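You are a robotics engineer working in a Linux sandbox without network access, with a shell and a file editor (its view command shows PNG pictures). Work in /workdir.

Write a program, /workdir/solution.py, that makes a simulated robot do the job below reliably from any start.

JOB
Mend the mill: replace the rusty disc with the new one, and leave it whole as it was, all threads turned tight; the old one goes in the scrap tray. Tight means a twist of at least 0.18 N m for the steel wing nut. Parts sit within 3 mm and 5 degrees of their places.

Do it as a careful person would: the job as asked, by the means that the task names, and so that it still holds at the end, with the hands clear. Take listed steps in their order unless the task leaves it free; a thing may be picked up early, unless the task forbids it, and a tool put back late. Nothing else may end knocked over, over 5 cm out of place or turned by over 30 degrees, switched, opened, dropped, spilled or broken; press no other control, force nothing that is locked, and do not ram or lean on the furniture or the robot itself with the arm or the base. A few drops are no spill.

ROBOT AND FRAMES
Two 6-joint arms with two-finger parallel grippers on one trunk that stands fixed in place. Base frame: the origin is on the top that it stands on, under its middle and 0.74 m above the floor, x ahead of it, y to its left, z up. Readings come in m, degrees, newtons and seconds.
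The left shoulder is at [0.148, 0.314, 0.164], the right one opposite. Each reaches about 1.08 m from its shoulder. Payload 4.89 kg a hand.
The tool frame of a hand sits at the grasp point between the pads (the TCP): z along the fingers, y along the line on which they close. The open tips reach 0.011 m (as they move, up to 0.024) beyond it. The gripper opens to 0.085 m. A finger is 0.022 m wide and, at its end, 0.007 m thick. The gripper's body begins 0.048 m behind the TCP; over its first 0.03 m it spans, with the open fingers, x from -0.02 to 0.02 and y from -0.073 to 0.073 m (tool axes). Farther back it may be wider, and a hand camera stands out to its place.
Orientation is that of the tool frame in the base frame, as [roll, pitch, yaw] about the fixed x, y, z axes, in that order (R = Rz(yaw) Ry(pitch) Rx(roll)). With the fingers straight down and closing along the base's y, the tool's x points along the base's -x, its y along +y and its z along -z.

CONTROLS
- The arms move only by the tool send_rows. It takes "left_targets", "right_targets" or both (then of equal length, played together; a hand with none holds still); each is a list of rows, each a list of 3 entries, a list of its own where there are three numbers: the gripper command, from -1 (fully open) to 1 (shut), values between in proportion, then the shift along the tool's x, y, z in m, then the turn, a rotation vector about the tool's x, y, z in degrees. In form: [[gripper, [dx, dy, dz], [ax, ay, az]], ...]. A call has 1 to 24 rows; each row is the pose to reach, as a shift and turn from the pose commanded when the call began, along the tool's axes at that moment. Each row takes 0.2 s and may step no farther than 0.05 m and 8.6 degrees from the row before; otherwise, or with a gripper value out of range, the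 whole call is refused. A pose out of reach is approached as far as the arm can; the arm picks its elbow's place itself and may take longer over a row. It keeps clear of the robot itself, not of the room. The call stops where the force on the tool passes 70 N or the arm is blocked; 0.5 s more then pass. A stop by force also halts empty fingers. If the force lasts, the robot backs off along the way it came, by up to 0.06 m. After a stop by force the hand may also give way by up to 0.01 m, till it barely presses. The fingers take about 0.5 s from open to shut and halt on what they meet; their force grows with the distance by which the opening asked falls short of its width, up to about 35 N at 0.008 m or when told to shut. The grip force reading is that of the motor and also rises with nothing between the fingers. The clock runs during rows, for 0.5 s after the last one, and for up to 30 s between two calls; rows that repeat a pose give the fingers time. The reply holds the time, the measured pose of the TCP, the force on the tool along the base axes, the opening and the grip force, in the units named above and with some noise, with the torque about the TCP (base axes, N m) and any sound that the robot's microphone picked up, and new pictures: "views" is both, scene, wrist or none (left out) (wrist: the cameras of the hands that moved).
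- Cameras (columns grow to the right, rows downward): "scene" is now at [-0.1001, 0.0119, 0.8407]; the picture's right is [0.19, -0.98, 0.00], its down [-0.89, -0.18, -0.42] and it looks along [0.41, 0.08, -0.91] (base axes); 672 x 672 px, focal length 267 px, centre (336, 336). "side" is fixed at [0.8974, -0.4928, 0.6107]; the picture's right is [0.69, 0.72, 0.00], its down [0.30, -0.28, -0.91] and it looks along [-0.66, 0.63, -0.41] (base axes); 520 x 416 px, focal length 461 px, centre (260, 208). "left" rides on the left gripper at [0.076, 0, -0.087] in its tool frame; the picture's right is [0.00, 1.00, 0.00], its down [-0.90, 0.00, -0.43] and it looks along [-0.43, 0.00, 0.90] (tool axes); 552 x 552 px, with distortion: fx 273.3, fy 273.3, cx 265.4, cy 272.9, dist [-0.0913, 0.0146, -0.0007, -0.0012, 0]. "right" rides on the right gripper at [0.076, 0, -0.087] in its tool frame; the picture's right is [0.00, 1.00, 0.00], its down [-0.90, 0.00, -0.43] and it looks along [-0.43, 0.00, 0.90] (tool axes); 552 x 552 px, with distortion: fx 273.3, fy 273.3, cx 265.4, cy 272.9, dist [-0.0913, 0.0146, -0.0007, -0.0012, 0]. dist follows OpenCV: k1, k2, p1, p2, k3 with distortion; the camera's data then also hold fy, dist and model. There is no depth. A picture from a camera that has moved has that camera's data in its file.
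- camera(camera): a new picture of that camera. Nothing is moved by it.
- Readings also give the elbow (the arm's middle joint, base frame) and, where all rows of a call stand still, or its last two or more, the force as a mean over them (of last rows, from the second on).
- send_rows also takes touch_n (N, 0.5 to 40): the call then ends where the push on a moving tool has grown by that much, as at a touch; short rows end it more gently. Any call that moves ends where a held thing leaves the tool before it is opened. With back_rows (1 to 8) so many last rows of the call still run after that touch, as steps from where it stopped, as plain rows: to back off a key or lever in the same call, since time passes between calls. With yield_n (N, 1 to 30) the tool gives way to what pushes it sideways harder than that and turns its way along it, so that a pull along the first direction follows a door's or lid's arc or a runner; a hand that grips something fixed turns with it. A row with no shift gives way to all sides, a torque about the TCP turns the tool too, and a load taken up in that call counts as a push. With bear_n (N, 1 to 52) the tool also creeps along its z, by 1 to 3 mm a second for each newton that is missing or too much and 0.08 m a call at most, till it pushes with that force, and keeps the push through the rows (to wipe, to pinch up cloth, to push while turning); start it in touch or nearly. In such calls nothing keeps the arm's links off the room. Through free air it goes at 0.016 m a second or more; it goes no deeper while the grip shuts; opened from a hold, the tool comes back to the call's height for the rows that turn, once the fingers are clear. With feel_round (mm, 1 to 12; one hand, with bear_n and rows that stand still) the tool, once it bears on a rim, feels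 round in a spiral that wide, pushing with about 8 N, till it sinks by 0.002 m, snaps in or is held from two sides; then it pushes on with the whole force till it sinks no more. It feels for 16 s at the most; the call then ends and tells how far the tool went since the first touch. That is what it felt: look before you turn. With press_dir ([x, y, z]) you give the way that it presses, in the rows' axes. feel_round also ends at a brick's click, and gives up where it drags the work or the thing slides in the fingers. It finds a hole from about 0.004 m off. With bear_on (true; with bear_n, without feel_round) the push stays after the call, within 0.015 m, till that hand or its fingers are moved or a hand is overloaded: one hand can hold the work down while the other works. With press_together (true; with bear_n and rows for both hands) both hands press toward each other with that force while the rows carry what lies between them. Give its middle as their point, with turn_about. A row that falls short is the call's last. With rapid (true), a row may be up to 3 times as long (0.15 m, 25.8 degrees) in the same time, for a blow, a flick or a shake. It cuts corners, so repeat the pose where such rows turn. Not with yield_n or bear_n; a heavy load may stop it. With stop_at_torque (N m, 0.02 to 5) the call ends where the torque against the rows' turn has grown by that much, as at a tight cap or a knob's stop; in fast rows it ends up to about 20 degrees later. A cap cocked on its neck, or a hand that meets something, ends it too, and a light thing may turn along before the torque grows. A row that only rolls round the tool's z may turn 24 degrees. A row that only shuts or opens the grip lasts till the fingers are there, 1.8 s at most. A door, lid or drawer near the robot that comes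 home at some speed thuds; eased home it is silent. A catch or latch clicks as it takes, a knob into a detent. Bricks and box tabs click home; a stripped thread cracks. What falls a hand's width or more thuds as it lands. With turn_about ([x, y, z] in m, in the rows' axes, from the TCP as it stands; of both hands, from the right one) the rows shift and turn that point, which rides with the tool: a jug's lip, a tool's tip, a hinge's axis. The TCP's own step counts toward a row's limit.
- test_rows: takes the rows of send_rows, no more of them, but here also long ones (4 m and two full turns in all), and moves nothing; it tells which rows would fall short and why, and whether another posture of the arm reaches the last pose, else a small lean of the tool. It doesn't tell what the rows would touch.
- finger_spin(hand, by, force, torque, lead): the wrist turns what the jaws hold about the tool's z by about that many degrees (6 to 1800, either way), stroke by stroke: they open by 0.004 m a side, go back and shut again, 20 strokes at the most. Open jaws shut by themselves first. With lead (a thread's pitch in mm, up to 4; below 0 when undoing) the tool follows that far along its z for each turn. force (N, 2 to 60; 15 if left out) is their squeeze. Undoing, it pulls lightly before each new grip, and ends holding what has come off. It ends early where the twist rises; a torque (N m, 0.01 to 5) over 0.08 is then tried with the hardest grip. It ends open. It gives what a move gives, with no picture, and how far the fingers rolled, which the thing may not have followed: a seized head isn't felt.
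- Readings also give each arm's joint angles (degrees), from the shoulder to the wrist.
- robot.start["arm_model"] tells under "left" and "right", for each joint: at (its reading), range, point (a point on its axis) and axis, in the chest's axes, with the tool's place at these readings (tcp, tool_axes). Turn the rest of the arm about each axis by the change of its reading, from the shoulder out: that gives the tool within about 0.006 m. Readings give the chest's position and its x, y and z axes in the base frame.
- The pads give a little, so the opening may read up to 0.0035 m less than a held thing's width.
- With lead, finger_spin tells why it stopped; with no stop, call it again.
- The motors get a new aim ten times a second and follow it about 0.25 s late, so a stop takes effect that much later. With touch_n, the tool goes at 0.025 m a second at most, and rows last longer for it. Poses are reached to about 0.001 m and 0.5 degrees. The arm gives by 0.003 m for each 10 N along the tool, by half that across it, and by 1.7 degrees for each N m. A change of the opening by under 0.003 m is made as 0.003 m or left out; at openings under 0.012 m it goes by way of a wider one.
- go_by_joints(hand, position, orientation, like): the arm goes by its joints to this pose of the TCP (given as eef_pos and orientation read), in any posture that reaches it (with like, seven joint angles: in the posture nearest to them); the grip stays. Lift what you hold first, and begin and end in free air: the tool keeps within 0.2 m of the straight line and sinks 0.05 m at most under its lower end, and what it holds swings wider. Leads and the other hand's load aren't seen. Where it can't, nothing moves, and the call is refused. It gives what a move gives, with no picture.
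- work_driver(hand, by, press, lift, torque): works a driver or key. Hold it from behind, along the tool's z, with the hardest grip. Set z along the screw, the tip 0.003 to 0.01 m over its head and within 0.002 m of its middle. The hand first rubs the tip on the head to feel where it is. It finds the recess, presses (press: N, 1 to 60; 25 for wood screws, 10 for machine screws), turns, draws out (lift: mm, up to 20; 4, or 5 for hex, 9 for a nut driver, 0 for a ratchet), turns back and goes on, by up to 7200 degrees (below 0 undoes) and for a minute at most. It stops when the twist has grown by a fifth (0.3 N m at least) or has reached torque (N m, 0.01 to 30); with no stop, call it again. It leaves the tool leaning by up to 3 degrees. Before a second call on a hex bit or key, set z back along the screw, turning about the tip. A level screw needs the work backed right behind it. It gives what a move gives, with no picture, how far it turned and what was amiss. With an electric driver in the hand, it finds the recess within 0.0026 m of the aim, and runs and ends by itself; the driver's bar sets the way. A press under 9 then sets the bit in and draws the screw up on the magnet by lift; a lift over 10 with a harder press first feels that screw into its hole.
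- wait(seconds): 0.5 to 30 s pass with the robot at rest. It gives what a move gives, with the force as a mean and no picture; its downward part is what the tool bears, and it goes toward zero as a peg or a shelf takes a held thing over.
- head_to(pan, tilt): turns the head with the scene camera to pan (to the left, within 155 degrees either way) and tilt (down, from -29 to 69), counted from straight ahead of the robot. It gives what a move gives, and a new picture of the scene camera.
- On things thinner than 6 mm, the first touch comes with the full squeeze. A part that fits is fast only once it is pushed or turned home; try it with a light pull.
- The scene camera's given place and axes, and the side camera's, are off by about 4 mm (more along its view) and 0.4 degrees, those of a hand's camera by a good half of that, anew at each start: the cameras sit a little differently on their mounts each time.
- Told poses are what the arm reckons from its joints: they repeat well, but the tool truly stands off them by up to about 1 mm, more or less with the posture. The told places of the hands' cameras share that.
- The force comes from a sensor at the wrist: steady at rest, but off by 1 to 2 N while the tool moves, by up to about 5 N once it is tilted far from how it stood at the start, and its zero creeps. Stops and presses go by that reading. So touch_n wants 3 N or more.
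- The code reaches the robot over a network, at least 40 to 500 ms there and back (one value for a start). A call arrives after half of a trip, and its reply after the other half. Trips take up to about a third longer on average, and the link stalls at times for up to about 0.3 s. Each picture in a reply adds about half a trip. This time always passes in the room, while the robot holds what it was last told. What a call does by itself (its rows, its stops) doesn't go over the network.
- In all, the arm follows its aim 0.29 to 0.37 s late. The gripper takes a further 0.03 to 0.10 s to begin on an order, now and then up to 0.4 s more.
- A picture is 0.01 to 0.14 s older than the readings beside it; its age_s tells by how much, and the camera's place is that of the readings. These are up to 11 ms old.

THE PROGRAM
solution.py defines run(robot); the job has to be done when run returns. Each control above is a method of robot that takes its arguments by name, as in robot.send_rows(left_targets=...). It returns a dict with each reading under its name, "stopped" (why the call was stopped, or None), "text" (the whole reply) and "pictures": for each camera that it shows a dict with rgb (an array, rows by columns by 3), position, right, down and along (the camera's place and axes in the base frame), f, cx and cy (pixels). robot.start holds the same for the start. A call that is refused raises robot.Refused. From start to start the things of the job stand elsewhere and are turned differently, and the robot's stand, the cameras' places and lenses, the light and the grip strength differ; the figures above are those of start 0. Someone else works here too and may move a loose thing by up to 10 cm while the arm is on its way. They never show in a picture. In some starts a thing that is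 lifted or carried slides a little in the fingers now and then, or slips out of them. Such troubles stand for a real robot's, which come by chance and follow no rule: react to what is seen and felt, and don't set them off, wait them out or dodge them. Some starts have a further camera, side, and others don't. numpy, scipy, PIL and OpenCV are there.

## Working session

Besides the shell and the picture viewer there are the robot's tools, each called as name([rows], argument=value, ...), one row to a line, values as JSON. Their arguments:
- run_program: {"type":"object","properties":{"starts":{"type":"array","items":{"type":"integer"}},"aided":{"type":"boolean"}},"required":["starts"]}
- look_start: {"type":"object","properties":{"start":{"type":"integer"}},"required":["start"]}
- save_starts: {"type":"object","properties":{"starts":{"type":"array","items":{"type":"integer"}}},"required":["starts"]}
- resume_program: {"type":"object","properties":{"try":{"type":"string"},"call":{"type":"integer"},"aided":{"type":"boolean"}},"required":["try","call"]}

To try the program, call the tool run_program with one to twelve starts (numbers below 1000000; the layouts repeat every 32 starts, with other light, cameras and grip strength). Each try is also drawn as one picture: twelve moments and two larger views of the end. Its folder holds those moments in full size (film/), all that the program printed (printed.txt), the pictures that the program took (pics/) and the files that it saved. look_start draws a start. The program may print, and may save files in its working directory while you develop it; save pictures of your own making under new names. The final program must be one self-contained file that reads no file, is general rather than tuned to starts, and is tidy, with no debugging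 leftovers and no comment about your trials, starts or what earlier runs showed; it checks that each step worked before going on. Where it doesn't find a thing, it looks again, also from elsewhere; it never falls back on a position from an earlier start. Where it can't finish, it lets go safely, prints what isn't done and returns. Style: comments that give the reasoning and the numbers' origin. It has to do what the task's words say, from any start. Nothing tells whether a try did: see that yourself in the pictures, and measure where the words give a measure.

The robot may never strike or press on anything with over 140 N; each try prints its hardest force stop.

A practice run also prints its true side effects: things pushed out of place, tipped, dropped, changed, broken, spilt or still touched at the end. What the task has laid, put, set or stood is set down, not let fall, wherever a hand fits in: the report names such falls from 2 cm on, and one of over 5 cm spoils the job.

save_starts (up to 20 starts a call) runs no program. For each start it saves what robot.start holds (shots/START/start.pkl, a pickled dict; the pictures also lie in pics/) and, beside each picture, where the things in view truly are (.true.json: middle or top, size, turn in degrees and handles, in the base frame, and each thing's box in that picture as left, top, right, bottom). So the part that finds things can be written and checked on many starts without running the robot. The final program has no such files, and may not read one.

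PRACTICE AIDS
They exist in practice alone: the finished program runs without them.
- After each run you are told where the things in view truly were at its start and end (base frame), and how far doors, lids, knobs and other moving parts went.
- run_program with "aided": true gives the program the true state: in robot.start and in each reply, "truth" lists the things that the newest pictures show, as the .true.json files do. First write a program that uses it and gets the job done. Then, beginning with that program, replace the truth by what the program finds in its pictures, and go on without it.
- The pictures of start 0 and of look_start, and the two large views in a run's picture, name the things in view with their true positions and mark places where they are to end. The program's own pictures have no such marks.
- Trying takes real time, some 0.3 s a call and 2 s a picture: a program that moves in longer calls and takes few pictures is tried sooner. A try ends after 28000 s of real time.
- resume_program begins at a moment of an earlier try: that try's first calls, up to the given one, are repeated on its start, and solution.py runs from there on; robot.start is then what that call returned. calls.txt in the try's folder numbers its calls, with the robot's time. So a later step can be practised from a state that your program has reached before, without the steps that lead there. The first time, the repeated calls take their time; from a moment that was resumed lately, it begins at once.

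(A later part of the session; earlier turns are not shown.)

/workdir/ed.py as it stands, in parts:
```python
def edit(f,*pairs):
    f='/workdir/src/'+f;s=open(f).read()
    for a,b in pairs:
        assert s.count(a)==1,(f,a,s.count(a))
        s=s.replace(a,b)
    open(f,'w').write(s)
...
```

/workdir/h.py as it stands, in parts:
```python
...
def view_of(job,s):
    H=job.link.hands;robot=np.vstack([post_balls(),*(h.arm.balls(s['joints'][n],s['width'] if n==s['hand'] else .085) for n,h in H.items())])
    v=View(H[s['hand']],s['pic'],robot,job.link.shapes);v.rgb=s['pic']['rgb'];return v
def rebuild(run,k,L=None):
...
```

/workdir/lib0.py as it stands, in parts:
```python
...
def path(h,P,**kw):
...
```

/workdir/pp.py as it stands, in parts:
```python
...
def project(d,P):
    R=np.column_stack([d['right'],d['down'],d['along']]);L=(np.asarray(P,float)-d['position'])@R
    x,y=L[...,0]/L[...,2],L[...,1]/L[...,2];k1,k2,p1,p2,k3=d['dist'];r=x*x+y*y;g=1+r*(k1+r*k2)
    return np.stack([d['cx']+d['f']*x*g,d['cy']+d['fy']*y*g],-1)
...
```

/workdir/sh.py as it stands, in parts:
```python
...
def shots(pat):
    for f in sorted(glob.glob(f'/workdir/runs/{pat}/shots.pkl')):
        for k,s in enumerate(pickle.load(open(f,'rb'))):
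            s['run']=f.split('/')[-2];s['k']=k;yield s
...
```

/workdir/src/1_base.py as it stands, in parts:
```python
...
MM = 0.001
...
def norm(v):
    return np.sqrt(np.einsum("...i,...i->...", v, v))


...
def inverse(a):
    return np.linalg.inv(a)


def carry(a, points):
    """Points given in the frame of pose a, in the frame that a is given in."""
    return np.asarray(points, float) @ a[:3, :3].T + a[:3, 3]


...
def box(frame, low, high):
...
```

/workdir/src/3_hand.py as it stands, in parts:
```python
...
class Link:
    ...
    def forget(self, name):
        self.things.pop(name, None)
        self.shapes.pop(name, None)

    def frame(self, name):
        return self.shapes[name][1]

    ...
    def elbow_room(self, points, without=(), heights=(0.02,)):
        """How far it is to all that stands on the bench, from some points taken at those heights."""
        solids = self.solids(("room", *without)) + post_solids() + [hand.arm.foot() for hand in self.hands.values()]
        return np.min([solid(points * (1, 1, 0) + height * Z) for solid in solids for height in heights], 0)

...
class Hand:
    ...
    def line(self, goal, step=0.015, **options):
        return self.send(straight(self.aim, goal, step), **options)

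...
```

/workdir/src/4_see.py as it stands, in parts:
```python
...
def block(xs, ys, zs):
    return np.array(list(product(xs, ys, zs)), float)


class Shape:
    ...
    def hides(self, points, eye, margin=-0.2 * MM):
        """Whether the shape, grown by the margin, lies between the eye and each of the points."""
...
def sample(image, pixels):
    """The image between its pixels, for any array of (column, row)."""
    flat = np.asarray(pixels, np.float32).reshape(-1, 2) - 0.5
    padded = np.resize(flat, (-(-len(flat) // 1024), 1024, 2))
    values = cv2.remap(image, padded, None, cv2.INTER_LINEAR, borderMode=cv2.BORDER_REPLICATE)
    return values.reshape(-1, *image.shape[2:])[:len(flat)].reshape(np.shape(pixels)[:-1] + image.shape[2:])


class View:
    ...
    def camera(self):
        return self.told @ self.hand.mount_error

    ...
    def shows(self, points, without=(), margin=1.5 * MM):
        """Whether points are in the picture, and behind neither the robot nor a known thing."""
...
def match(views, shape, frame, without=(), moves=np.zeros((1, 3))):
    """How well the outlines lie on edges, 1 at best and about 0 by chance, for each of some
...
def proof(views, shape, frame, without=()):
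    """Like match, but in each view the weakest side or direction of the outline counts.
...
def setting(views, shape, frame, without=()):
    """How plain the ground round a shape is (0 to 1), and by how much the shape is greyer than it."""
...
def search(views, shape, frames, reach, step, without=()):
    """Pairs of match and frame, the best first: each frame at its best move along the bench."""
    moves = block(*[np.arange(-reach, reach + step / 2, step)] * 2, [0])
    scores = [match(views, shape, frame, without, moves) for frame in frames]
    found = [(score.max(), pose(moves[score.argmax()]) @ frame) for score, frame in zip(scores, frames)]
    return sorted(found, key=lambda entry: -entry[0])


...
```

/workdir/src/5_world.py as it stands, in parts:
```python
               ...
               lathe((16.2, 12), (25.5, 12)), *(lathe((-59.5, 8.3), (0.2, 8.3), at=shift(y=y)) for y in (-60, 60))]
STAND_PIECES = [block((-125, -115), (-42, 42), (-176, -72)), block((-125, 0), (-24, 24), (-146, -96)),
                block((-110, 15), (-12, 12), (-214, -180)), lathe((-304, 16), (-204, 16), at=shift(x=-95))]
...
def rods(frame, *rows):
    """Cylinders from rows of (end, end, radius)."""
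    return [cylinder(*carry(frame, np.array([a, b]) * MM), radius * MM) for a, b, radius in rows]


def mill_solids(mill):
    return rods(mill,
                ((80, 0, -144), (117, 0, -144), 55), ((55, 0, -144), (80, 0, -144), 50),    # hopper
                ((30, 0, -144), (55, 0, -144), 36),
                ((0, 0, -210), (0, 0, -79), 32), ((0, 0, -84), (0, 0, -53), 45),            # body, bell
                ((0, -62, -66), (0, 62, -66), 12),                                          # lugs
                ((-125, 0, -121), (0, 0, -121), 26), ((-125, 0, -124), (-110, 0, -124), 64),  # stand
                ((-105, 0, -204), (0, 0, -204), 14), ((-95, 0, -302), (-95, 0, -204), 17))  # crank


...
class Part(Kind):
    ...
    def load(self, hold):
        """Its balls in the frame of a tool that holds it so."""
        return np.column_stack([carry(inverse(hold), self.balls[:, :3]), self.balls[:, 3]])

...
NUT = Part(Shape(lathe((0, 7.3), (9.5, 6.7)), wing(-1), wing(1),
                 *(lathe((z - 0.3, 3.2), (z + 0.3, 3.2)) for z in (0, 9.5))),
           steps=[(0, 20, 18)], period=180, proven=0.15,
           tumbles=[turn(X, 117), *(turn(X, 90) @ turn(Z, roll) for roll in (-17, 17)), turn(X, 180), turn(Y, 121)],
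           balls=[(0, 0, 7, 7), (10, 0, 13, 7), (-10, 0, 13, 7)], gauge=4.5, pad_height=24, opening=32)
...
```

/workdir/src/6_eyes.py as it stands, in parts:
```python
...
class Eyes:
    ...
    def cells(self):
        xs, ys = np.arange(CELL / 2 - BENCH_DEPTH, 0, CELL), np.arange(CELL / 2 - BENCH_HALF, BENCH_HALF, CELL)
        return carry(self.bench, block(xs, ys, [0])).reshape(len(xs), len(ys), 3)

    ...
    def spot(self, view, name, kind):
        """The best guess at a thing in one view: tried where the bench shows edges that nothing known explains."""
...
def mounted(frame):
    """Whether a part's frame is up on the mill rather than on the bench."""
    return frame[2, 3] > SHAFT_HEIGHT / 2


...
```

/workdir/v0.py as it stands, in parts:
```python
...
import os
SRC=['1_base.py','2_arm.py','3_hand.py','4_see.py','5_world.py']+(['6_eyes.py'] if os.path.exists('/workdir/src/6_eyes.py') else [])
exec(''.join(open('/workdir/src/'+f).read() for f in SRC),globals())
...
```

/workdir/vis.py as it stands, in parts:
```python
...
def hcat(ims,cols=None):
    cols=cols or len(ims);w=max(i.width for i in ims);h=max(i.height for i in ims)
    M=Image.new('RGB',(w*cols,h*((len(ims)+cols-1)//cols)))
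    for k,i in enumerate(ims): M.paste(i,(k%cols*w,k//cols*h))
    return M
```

View /tmp/s.png

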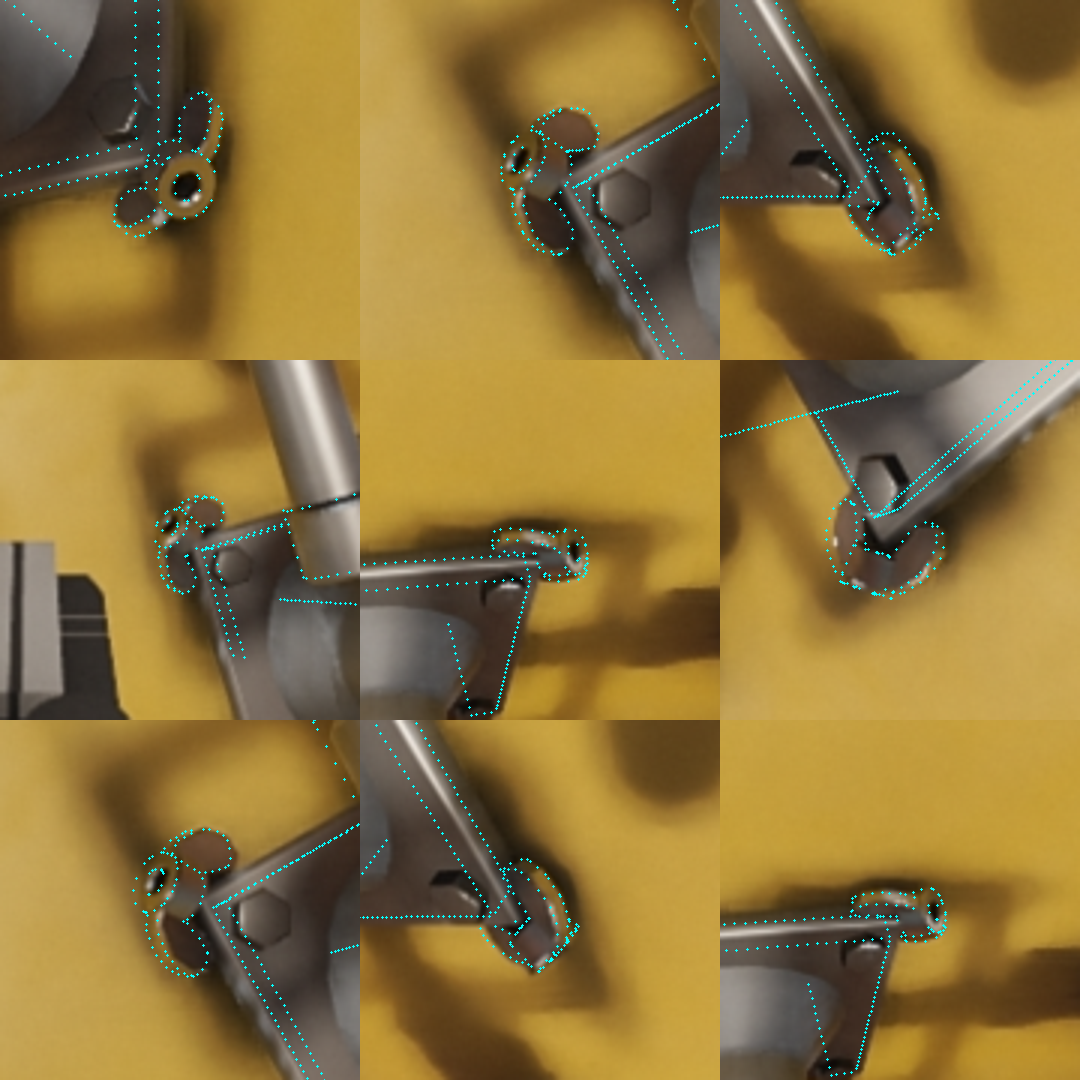

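```bash
cd /workdir
cat > nat2.py <<'E'
import re,glob,numpy as np
for f in sorted(glob.glob('/workdir/runs/0[34]*/log.txt')):
    L=open(f).read().split('\n');part='?';prev=''
    for i,l in enumerate(L):
        m=re.search(r"clasp \['(.*?)'",l)
        if m: part=m.group(1)
        if 'FAIL Slip' in l and 'slipped' in l and 'nut' in part:
            ev=next((x for x in L[i-1:i-4:-1] if 'left the tool' in x or 'DROPPED' in x),'')
            p=re.search(r'\[ *(-?[\d.]+) +(-?[\d.]+) +(-?[\d.]+) *\]',ev)
            print(f.split('/')[-2].replace('start',''),'D' if 'DROP' in ev else 'n',part[:3],re.findall(r'< (take_off|put_on|transfer)',l)[:1],p and [int(float(x)) for x in p.groups()],re.findall(r' y\[\d+,(-?\d+)',l),' '.join(re.findall(r' n(\[.*?\]/\d+)',l)))
E
python3 nat2.py
```

```text
038_3 n fir ['transfer'] [73, -195, 54] ['100'] [66,40,125]/90 [88,-205,7]/90
038_3 n sec ['take_off'] [30, -236, 139] ['100'] [80,-267,18]/121 [-19,-241,10]/0
038_3 n sec ['transfer'] [87, 130, 203] ['100'] [80,-267,18]/121 [-19,-241,10]/0
042_108 D fir ['take_off'] [-27, -236, 89] ['-100'] [66,-160,125]/90 [-8,-279,6]/117
042_108 n fir ['transfer'] [248, -583, 47] ['-100'] [66,-160,125]/90 [240,-592,6]/117
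042_108 n fir ['put_on'] [-51, -227, 66] ['-100'] [-33,-101,10]/0 [-34,-291,10]/0
042_108 n sec ['put_on'] [11, -137, 94] ['-100'] [39,-103,6]/117 [66,-40,125]/90
042_108 n sec ['transfer'] [-16, -193, 51] ['-100'] [-17,-195,7]/90 [66,-40,125]/90
042_110 D fir ['take_off'] [-20, -259, 62] ['-100'] [66,-160,125]/90 [-4,-260,10]/0
042_111 D fir ['take_off'] [0, -235, 74] ['0'] [66,-60,125]/90 [1,-308,10]/0
042_111 D sec ['take_off'] [9, -95, 144] ['0'] [58,-145,8]/129 [1,-308,10]/0
042_112 D fir ['take_off'] [28, -245, 79] ['100'] [66,40,125]/90 [45,-231,6]/117
042_114 D fir ['take_off'] [-1, -236, 68] ['0'] [66,-60,125]/90 [2,-241,10]/0
042_114 D sec ['put_on'] [-23, -278, 54] ['0'] [-8,-319,6]/117 [66,60,125]/90
042_114 D sec ['transfer'] [1, -273, 51] ['0'] [7,-277,7]/90 [66,60,125]/90
042_115 n fir ['take_off'] [73, -205, 145] ['50'] [66,-10,125]/90 [113,-202,6]/117
042_115 D fir ['transfer'] [62, -229, 53] ['50'] [66,-10,125]/90 [20,-226,6]/117
042_115 D fir ['transfer'] [15, -250, 52] ['50'] [66,-10,125]/90 [9,-273,6]/117
042_115 n fir ['transfer'] [-9, -288, 48] ['50'] [66,-10,125]/90 [43,-283,7]/90
042_116 D sec ['take_off'] [23, -109, 170] ['-50'] [125,-110,10]/180 [-3,-230,10]/0
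042_118 D sec ['put_on'] [14, -124, 127] ['0'] [34,-104,6]/117 [66,60,125]/90
042_96 D fir ['put_on'] [218, 133, 65] ['100'] [206,-259,10]/0 [203,176,6]/117
042_96 D fir ['transfer'] [226, 1, 68] ['100'] [206,-259,10]/0 [219,6,10]/0
042_96 D fir ['put_on'] [206, 19, 75] ['100'] [206,-259,10]/0 [183,6,7]/90
042_96 n fir ['transfer'] [216, 43, 41] ['100'] [206,-259,10]/0 [201,46,6]/117
042_96 D sec ['put_on'] [177, 160, 172] ['100'] [149,161,10]/180 [134,40,125]/90
042_99 n sec ['take_off'] [18, -266, 142] ['100'] [49,-337,11]/61 [-7,-239,10]/0
043_143 n sec ['put_on'] [-25, -283, 50] ['0'] [-19,-326,7]/90 [66,60,125]/90
043_143 n sec ['transfer'] [-29, -286, 61] ['0'] [-26,-299,10]/0 [66,60,125]/90
043_144 n fir ['put_on'] [50, -168, 60] ['100'] [-18,-298,10]/0 [85,-216,6]/117
043_144 n fir ['put_on'] [101, 22, 180] ['100'] [-18,-298,10]/0 [48,-87,6]/117
043_144 n fir ['transfer'] [69, -132, 58] ['100'] [-18,-298,10]/0 [46,-122,6]/117
043_150 n sec ['put_on'] [-2, -118, 130] ['0'] [161,-150,10]/180 [66,60,125]/90
043_150 n sec ['transfer'] [2, -193, 55] ['0'] [-3,-214,10]/0 [66,60,125]/90
043_150 n sec ['put_on'] [-1, -180, 62] ['0'] [30,-202,7]/90 [66,60,125]/90
043_152 n sec ['put_on'] [-22, -262, 47] ['0'] [-29,-299,10]/0 [66,60,125]/90
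043_152 n sec ['put_on'] [-17, -140, 113] ['0'] [16,-153,6]/117 [66,60,125]/90
046_246 n fir ['put_on'] [86, -85, 185] ['0'] [66,-60,125]/90 [123,-235,6]/117
046_247 n fir ['put_on'] [11, -220, 83] ['0'] [66,-60,125]/90 [7,-230,10]/0
046_253 n sec ['put_on'] [60, -213, 157] ['100'] [106,-291,10]/0 [-6,-229,10]/0
```

```bash
cd /workdir; cat ed.py; cat > /tmp/a.py <<'E'
import sys; sys.path.insert(0,'/workdir')
from h import *
job,L=rebuild('047_start257',38);e=job.eyes;ims=[]
def rect(v,z,c=(.2,0),r=.08,w=400):
    g=np.linspace(r,-r,w);P=np.array([*c,z])+np.stack([*np.meshgrid(g,g,indexing='ij'),np.zeros((w,w))],-1)
    I=Image.fromarray(sample(v.rgb,v.project(P)));d=ImageDraw.Draw(I)
    for x in np.arange(-.06,.061,.02):
        u=(r-x)/2/r*w;d.line([(u,0),(u,8)],fill=(0,255,255));d.line([(0,u),(8,u)],fill=(0,255,255));d.text((u,10),'%d'%round(x*1e3),fill=(0,255,255))
    f=lambda x,y:((r-(y-c[1]))/2/r*w,(r-(x-c[0]))/2/r*w);m=e.mill[0,3]
    d.line([f(m+.072,-.042),f(m+.176,-.042),f(m+.176,.042),f(m+.072,.042),f(m+.072,-.042)],fill=(0,255,255));return I
for k in (3,4,5,6,38,41,48,58,63):
    ims.append(rect(view_of(job,L[k]),.010))
vis.hcat(ims,3).save('/tmp/s.png')
E
python3 /tmp/a.py
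```

```text
def edit(f,*pairs):
    f='/workdir/src/'+f;s=open(f).read()
    for a,b in pairs:
        assert s.count(a)==1,(f,a,s.count(a))
        s=s.replace(a,b)
    open(f,'w').write(s)
def cut(f,a,b,new=''):
    f='/workdir/src/'+f;s=open(f).read();i=s.index(a);j=s.index(b,i) if b else len(s);open(f,'w').write(s[:i]+new+s[j:])
```

View /tmp/s.png

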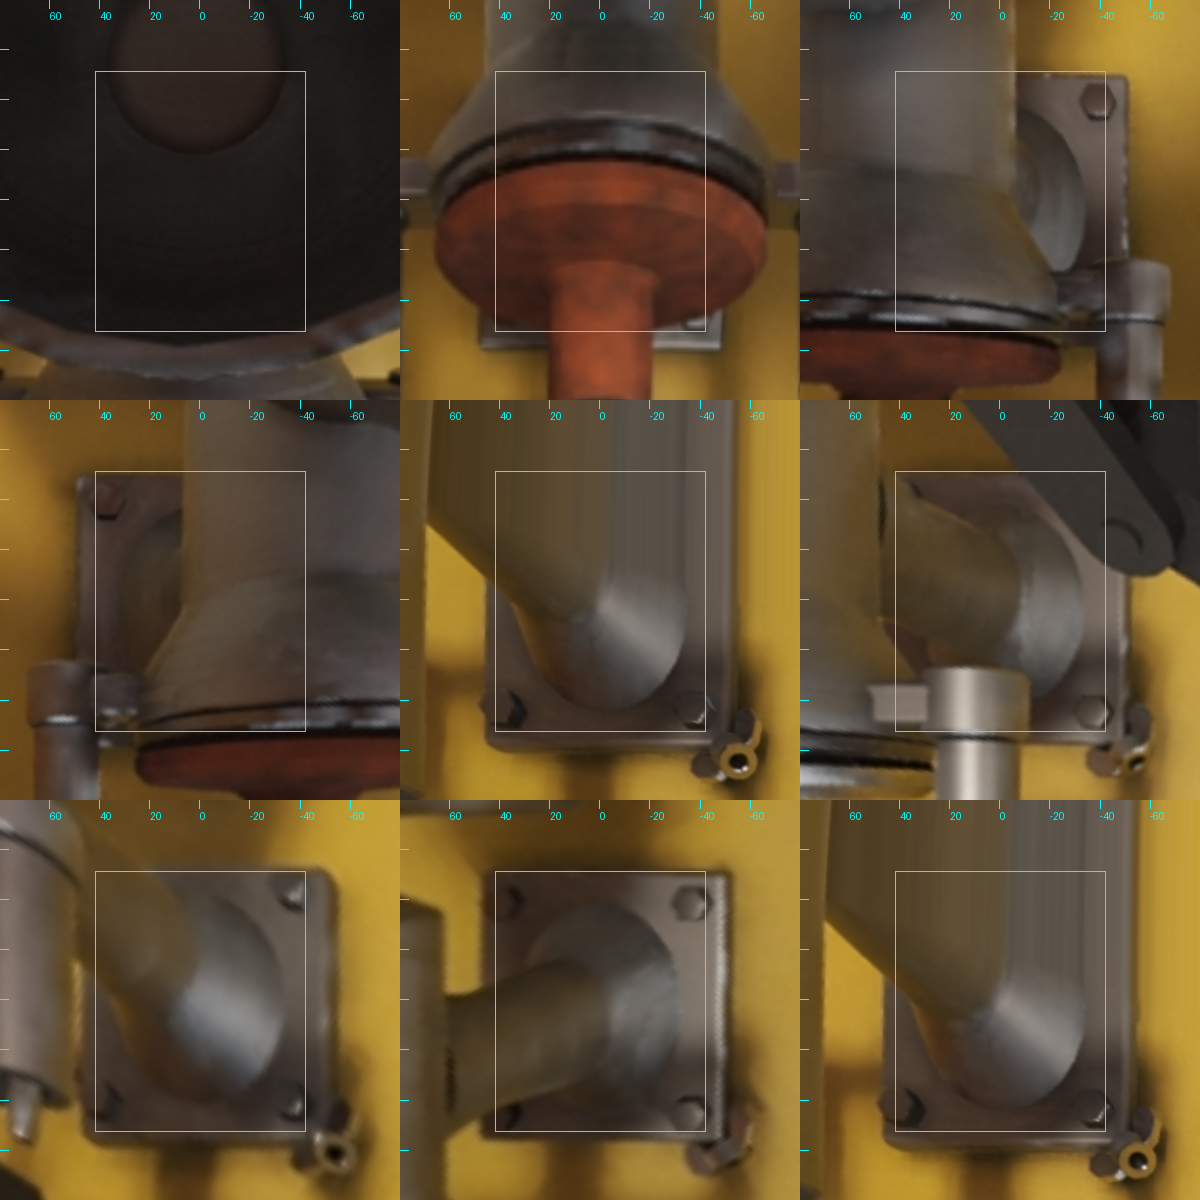

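```bash
cd /workdir; python3 - <<'E'
from ed import *
edit('5_world.py',
('block((-125, -115), (-42, 42), (-176, -72))','block((-125, -115), (-45, 45), (-176, -70))'),
('''    return rods(mill,
                ((80, 0, -144)''','''    plate = box(mill, np.array([-125, -46, -177]) * MM, np.array([-111, 46, -69]) * MM)
    return rods(mill,
                ((80, 0, -144)'''),
('''((-125, 0, -124), (-110, 0, -124), 64),  # stand''','''((-125, 0, -121), (-103, 0, -121), 36),  # stand'''),
('''((-95, 0, -302), (-95, 0, -204), 17))  # crank''','''((-95, 0, -302), (-95, 0, -204), 17)   # crank
                ) + [plate]'''))
E
cat > fg.py <<'E'
# features of all guesses in single views, labelled by truth
from h import *
import pickle,os
out=[];name='x nut'
def feats(views,frame):
    shape=NUT.shape;wo=[name];middle,grid=carry(frame,shape.middle),block(*[np.linspace(-1,1,25)]*2,[0])
    ground=(*middle[:2],carry(frame,shape.ends)[...,2].min())+grid[norm(grid)<1]*(shape.size+.013);r=[]
    for view in views:
        behind=shape.hides(carry(inverse(frame),ground),carry(inverse(frame),view.camera[:3,3]),4*MM)
        for mg in (4,8,12):
            px=view.project(ground[view.shows(ground,wo,mg*MM)&~behind]);r+=[len(px),(sample(view.grain,px)[:,0]<.5).mean() if len(px) else 0]
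        px=view.project(ground[view.shows(ground,wo,4*MM)&~behind])
        t=sample(view.logs,px)@(1,0,-1) if len(px) else np.zeros(1);cells=job.eyes.cells()[::4,::4].reshape(-1,3);cells=cells[view.shows(cells,margin=.008)]
        ref=np.percentile(sample(view.logs,view.project(cells))@(1,0,-1),70) if len(cells) else 1
        r+=[(t>.7*ref).mean()]
    return r
for run in sys.argv[2:]:
    L=sh2.load(run);seen={}
    for k in range(11,len(L)):
        s=L[k]
        if '047' in run:
            if k<38 or k>110 or (k%3 and k>46): continue
            s['width']=0;T=[np.array(p) for p in ([(.142,-.049,.007),(-.004,-.218,.01)])]
        else:
            if s['tag'][:4]!='tour' and not (s['tag'][:4]=='find' and 'nut' in s['tag']): continue
            T=[np.array(x['centre']) for x in s['truth'] if 'nut' in x['name']];T=[c for c in T if c[2]<.06]
            key=(tuple(np.round(np.ravel(T),2)),s['tag'][:4]);seen[key]=seen.get(key,0)+1
            if seen[key]>(8 if s['tag'][:4]=='tour' else 1): continue
        job,_=rebuild(run,k,L);e=job.eyes
        for n in list(job.link.shapes):
            if 'nut' in n and not mounted(job.link.frame(n)): job.link.forget(n)
        v=view_of(job,s);G=[];_r=Eyes.resting
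        e.resting=lambda *a:(G.append(_r(e,*a)),G[-1])[1]
        e.spot(v,name,NUT)
        for q,f in G:
            c=carry(f,NUT.shape.middle);err=min([norm((c-t)[:2]) for t in T],default=9)
            out.append(dict(run=run,k=k,q=q,c=c,err=err,dist=norm(c-v.camera[:3,3]),proof=proof([v],NUT.shape,f,[name]),match=match([v],NUT.shape,f,[name])[0],set=setting([v],NUT.shape,f,[name]),f=feats([v],f),room=job.link.elbow_room(c,[name,'clutter']),frame=f))
    pickle.dump(out,open(sys.argv[1],'wb'))
E
export OMP_NUM_THREADS=1; (time python3 fg.py /tmp/g1.pk 047_start257 042_start{96,99,108,110,111,112} 046_start{246,247,253} ) 2>&1 | tail -4 & (time python3 fg.py /tmp/g2.pk 042_start{114,115,116,117,118,119} 043_start{143,144,150,152}) 2>&1 | tail -4; wait
```

```text
real	4m55.260s
user	4m35.342s
sys	0m14.996s

real	7m15.710s
user	6m40.490s
sys	0m30.283s
```

```bash
cd /workdir; cat > /tmp/b.py <<'E'
import pickle,numpy as np
np.set_printoptions(precision=2,suppress=True,linewidth=200)
D=pickle.load(open('/tmp/g1.pk','rb'))+pickle.load(open('/tmp/g2.pk','rb'))
D=[d for d in D if d['room']>=0 and d['dist']<.33]
T=[d for d in D if d['err']<.005];F=[d for d in D if d['err']>.025]
print(len(T),len(F))
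def var(d):
    f=d['f'];g=.7*min(d['set'][1]-.3,0);p=d['proof']
    return [d['q'],p+.8*(f[3]-.93)+g,p+.8*(f[5]-.93)+g,p+g+.8*(f[6]-.95),p+g+.4*(f[5]-.93)+.4*(f[6]-.95),p+g,(p+d['match'])/2-.07+g+.4*(f[5]-.93)+.4*(f[6]-.95),(p+d['match'])/2-.07+g+.8*(f[5]-.93)]
A=np.array([var(d) for d in T]);B=np.array([var(d) for d in F]);N=np.array([var(d) for d in T if d['room']<.035])
print('true pct 2,5,10,50');print(np.percentile(A,[2,5,10,50],axis=0))
print('near true',len(N));print(np.percentile(N,[10,25,50],axis=0))
print('false top');print(np.sort(B,0)[::-1][[0,1,2,5,10,20]])
for i in np.argsort(-B[:,4])[:14]:
    d=F[i];print(d['run'],d['k'],(d['c']*1e3).round(),'%.2f'%d['dist'],B[i],'p%.2f m%.2f'%(d['proof'],d['match']),np.array(d['set']),np.array(d['f']))
print()
for i in np.argsort(A[:,4])[:14]:
    d=T[i];print(d['run'],d['k'],(d['c']*1e3).round(),'%.2f'%d['dist'],A[i],'p%.2f m%.2f'%(d['proof'],d['match']),np.array(d['set']),np.array(d['f']))
E
python3 /tmp/b.py
```

```text
170 455
true pct 2,5,10,50
[[ 0.04  0.04  0.04 -0.06  0.03  0.03  0.12  0.13]
 [ 0.11  0.12  0.14  0.04  0.1   0.12  0.16  0.16]
 [ 0.2   0.2   0.2   0.13  0.18  0.18  0.21  0.26]
 [ 0.41  0.41  0.41  0.33  0.37  0.36  0.38  0.42]]
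near true 11
[[-0.05 -0.03 -0.01  0.16  0.1   0.12  0.18  0.08]
 [ 0.07  0.08  0.09  0.21  0.14  0.18  0.2   0.14]
 [ 0.12  0.16  0.17  0.25  0.2   0.22  0.21  0.18]]
false top
[[0.43 0.43 0.43 0.35 0.36 0.38 0.37 0.46]
 [0.37 0.37 0.37 0.26 0.32 0.37 0.35 0.38]
 [0.2  0.2  0.25 0.25 0.25 0.22 0.31 0.31]
 [0.11 0.14 0.15 0.2  0.16 0.2  0.2  0.21]
 [0.08 0.08 0.1  0.13 0.1  0.13 0.19 0.19]
 [0.04 0.06 0.07 0.08 0.06 0.07 0.15 0.16]]
043_start150 40 [ 161. -151.   10.] 0.20 [0.37 0.37 0.37 0.35 0.36 0.37 0.37 0.38] p0.37 m0.54 [0.93 0.51] [309.     0.93 309.     0.93 279.     0.92   0.92]
043_start150 73 [ 178. -157.   10.] 0.30 [0.43 0.43 0.43 0.2  0.32 0.38 0.35 0.46] p0.38 m0.58 [1.   0.76] [228.     1.   175.     0.99 115.     0.99   0.73]
042_start118 40 [159. -42.   7.] 0.24 [0.18 0.18 0.25 0.26 0.25 0.22 0.31 0.3 ] p0.22 m0.47 [0.88 0.83] [158.     0.88 132.     0.87 101.     0.96   1.  ]
042_start108 67 [ 230. -141.    7.] 0.33 [0.2  0.2  0.2  0.18 0.19 0.14 0.3  0.31] p0.14 m0.50 [1.   0.95] [117.   1. 108.   1.  73.   1.   1.]
043_start152 41 [153. -38.   6.] 0.24 [0.09 0.14 0.15 0.18 0.17 0.14 0.2  0.19] p0.14 m0.36 [0.86 0.86] [168.     0.86 152.     0.92 112.     0.94   1.  ]
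042_start111 38 [139.   9.   6.] 0.33 [0.02 0.06 0.06 0.25 0.16 0.21 0.2  0.11] p0.21 m0.44 [0.69 0.47] [170.     0.69 160.     0.74 151.     0.75   1.  ]
043_start150 40 [231. -41.  19.] 0.25 [0.02 0.12 0.12 0.11 0.11 0.07 0.18 0.18] p0.07 m0.33 [0.88 0.81] [144.     0.88 115.     1.    73.     1.     1.  ]
042_start96 55 [ 48. 140.   7.] 0.24 [-0.02 -0.    0.1   0.13  0.11  0.09  0.2   0.19] p0.09 m0.41 [0.8  0.91] [161.     0.8  112.     0.82  39.     0.95   1.  ]
042_start116 23 [140. -43.   6.] 0.28 [0.01 0.03 0.04 0.17 0.11 0.13 0.14 0.07] p0.13 m0.33 [0.78 0.37] [163.     0.78 157.     0.81 134.     0.82   1.  ]
042_start114 45 [156. -40.   6.] 0.29 [-0.17 -0.11 -0.04  0.24  0.1   0.2   0.13 -0.  ] p0.20 m0.40 [0.48 0.84] [166.     0.48 104.     0.55  77.     0.64   1.  ]
042_start117 28 [195. -38.   6.] 0.28 [-0.11 -0.02  0.08  0.11  0.1   0.07  0.2   0.19] p0.07 m0.42 [0.7  0.84] [104.     0.7   90.     0.81  54.     0.94   1.  ]
042_start96 18 [  97. -197.   19.] 0.22 [0.03 0.06 0.13 0.06 0.09 0.07 0.11 0.15] p0.19 m0.36 [0.87 0.14] [204.     0.87 179.     0.91 161.     1.     0.93]
047_start257 96 [162.  44.   7.] 0.22 [0.01 0.07 0.1  0.08 0.09 0.06 0.17 0.18] p0.06 m0.37 [0.87 0.67] [157.     0.87 128.     0.95  99.     0.98   0.97]
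042_start118 37 [ 92. -28.  19.] 0.20 [0.08 0.05 0.07 0.11 0.09 0.07 0.19 0.16] p0.07 m0.40 [0.93 0.83] [229.     0.93 153.     0.91  92.     0.92   1.  ]

047_start257 66 [  -6. -218.   10.] 0.28 [ 0.36  0.37  0.37 -0.41 -0.02  0.31  0.01  0.4 ] p0.31 m0.51 [0.99 0.54] [275.     0.99 219.     1.   190.     1.     0.05]
043_start143 38 [ -27. -311.   10.] 0.19 [ 0.07  0.07  0.07 -0.05  0.01  0.06  0.09  0.15] p0.06 m0.35 [0.95 0.8 ] [300.     0.95 300.     0.95 297.     0.95   0.81]
047_start257 40 [142. -46.   7.] 0.20 [-0.12 -0.1  -0.06  0.1   0.02  0.08  0.1   0.02] p0.08 m0.38 [0.67 0.6 ] [137.     0.67 132.     0.7  122.     0.75   0.97]
042_start119 20 [ -23. -300.   10.] 0.19 [ 0.19  0.19  0.19 -0.14  0.03  0.15  0.12  0.28] p0.15 m0.48 [0.98 0.72] [322.     0.98 322.     0.98 322.     0.98   0.59]
042_start111 22 [  -2. -309.   19.] 0.20 [0.04 0.04 0.04 0.04 0.04 0.   0.11 0.11] p0.00 m0.29 [0.98 0.86] [217.     0.98 217.     0.98 217.     0.98   1.  ]
042_start108 44 [ -34. -318.   10.] 0.29 [0.05 0.05 0.05 0.04 0.04 0.   0.15 0.15] p0.00 m0.35 [0.99 0.52] [208.     0.99 208.     0.99 208.     0.99   1.  ]
042_start114 23 [   2. -240.   10.] 0.21 [0.04 0.04 0.06 0.04 0.05 0.01 0.13 0.13] p0.01 m0.30 [0.97 0.78] [223.     0.97 171.     0.96  87.     0.99   1.  ]
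043_start144 20 [  -1. -238.   10.] 0.20 [0.06 0.05 0.06 0.04 0.05 0.   0.25 0.26] p0.00 m0.55 [1.   0.76] [223.     1.   163.     0.99  76.     1.     1.  ]
047_start257 42 [142. -51.   6.] 0.28 [-0.05 -0.03 -0.01  0.21  0.1   0.17  0.18  0.08] p0.17 m0.47 [0.67 0.74] [171.     0.67 167.     0.68 159.     0.72   1.  ]
047_start257 90 [145. -49.   7.] 0.24 [0.03 0.05 0.04 0.16 0.1  0.12 0.2  0.14] p0.12 m0.46 [0.82 0.78] [186.     0.82 183.     0.83 174.     0.82   1.  ]
047_start257 40 [  -8. -218.   10.] 0.29 [ 0.32  0.32  0.32 -0.09  0.12  0.3   0.15  0.35] p0.30 m0.51 [0.95 0.39] [261.     0.95 261.     0.95 261.     0.95   0.46]
042_start108 83 [  -4. -296.   10.] 0.19 [0.15 0.15 0.15 0.1  0.12 0.09 0.22 0.24] p0.09 m0.42 [1.   0.73] [318.     1.   318.     1.   318.     1.     0.96]
043_start144 20 [ -17. -294.   19.] 0.18 [0.23 0.23 0.23 0.02 0.12 0.18 0.14 0.25] p0.18 m0.36 [0.99 0.66] [305.     0.99 305.     0.99 305.     0.99   0.74]
046_start253 28 [ 104. -287.   10.] 0.19 [0.14 0.14 0.14 0.14 0.14 0.1  0.19 0.19] p0.10 m0.35 [0.97 0.63] [318.     0.97 318.     0.97 318.     0.97   0.99]
```

```bash
cd /workdir; cat >> /tmp/b.py <<'E'
print('------')
def onplate(d):
    run=d['run'];n=int(run.split('start')[1])%32;my={0:.1,12:-.1,14:-.1,3:.1,16:.1,19:.05,20:-.05}.get(n,0);x=d['c'][0] if n else .2-d['c'][0]
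    return .144<x<.254 and abs(d['c'][1]-my)<.046
F=[d for d in F if not onplate(d) and not (d['run']=='043_start150' and d['proof']>.3)]
def var(d):
    f=d['f'];g=.7*min(d['set'][1]-.3,0);p=d['proof'];m=d['match']
    return [d['q'],p+.8*(f[5]-.93)+g,p+.4*(f[5]-.93)+g,p+.4*(f[1]-.93)+g,p+g,.7*p+.3*m-.06+g+.4*(f[5]-.93),.5*p+.5*m-.1+g+.4*(f[5]-.93),.5*p+.5*m-.1+g+.4*(f[1]-.93)]
A=np.array([var(d) for d in T]);B=np.array([var(d) for d in F]);N=np.array([var(d) for d in T if d['room']<.035])
print(np.percentile(A,[2,5,10,50],axis=0));print('near');print(np.percentile(N,[10,25,50,75],axis=0));print('false');print(np.sort(B,0)[::-1][[0,1,2,3,5,10,20]])
for i in np.argsort(-B[:,6])[:10]:
    d=F[i];print(d['run'],d['k'],(d['c']*1e3).round(),'%.2f'%d['dist'],B[i],'p%.2f m%.2f'%(d['proof'],d['match']),np.array(d['set']),np.array(d['f']))
E
python3 /tmp/b.py | sed -n '/------/,$p'
```

```text
------
[[0.04 0.04 0.03 0.03 0.03 0.08 0.1  0.1 ]
 [0.11 0.14 0.12 0.12 0.12 0.14 0.16 0.15]
 [0.2  0.2  0.18 0.18 0.18 0.2  0.2  0.2 ]
 [0.41 0.41 0.39 0.39 0.36 0.38 0.37 0.37]]
near
[[-0.05 -0.01  0.08  0.06  0.12  0.11  0.13  0.11]
 [ 0.07  0.09  0.13  0.11  0.18  0.14  0.15  0.15]
 [ 0.12  0.17  0.2   0.17  0.22  0.18  0.17  0.15]
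 [ 0.27  0.27  0.26  0.25  0.26  0.25  0.25  0.25]]
false
[[0.12 0.19 0.16 0.13 0.21 0.15 0.15 0.14]
 [0.11 0.13 0.14 0.12 0.17 0.14 0.14 0.13]
 [0.1  0.11 0.1  0.12 0.13 0.11 0.14 0.13]
 [0.08 0.08 0.1  0.1  0.13 0.1  0.13 0.12]
 [0.08 0.08 0.07 0.07 0.11 0.1  0.12 0.12]
 [0.05 0.07 0.06 0.05 0.07 0.08 0.1  0.1 ]
 [0.04 0.04 0.02 0.02 0.03 0.05 0.08 0.08]]
042_start111 38 [139.   9.   6.] 0.33 [0.02 0.06 0.14 0.12 0.21 0.15 0.15 0.13] p0.21 m0.44 [0.69 0.47] [170.     0.69 160.     0.74 151.     0.75   1.  ]
042_start118 45 [114. -98.  19.] 0.26 [-0.09  0.06  0.03 -0.04  0.    0.09  0.14  0.06] p0.00 m0.41 [0.81 0.95] [153.     0.81  85.     1.    28.     1.     0.93]
042_start118 37 [ 92. -28.  19.] 0.20 [0.08 0.07 0.07 0.07 0.07 0.11 0.14 0.14] p0.07 m0.40 [0.93 0.83] [229.     0.93 153.     0.91  92.     0.92   1.  ]
042_start99 24 [ -39. -142.    7.] 0.24 [0.07 0.07 0.04 0.04 0.02 0.1  0.13 0.13] p0.02 m0.39 [1.   0.73] [140.     1.   112.     1.    73.     1.     0.52]
042_start115 15 [  36. -118.    7.] 0.19 [0.01 0.08 0.05 0.02 0.03 0.1  0.13 0.1 ] p0.03 m0.39 [0.9  0.59] [132.     0.9   98.     0.96  64.     0.98   1.  ]
042_start96 54 [ 195. -185.   11.] 0.18 [0.12 0.19 0.16 0.13 0.13 0.14 0.12 0.09] p0.18 m0.31 [0.92 0.23] [219.     0.92 167.     0.99 104.     1.     0.5 ]
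046_start247 18 [ -30. -157.    7.] 0.19 [ 0.04  0.04  0.01  0.02 -0.01  0.08  0.12  0.12] p-0.01 m0.40 [0.99 0.83] [119.     0.99  87.     0.99  54.     0.98   0.86]
047_start257 78 [124. 211.   7.] 0.28 [0.04 0.04 0.07 0.07 0.11 0.1  0.12 0.12] p0.12 m0.40 [0.84 0.29] [242.     0.84 242.     0.84 242.     0.84   0.77]
042_start99 17 [  -6. -173.    7.] 0.20 [0.04 0.07 0.04 0.03 0.01 0.08 0.11 0.1 ] p0.01 m0.36 [0.97 0.73] [121.     0.97  89.     0.97  54.     1.     0.54]
042_start115 18 [  29. -109.    7.] 0.25 [-0.03 -0.03 -0.06 -0.06 -0.09  0.04  0.11  0.11] p-0.09 m0.45 [1.   0.69] [134.   1. 108.   1.  71.   1.   1.]
```

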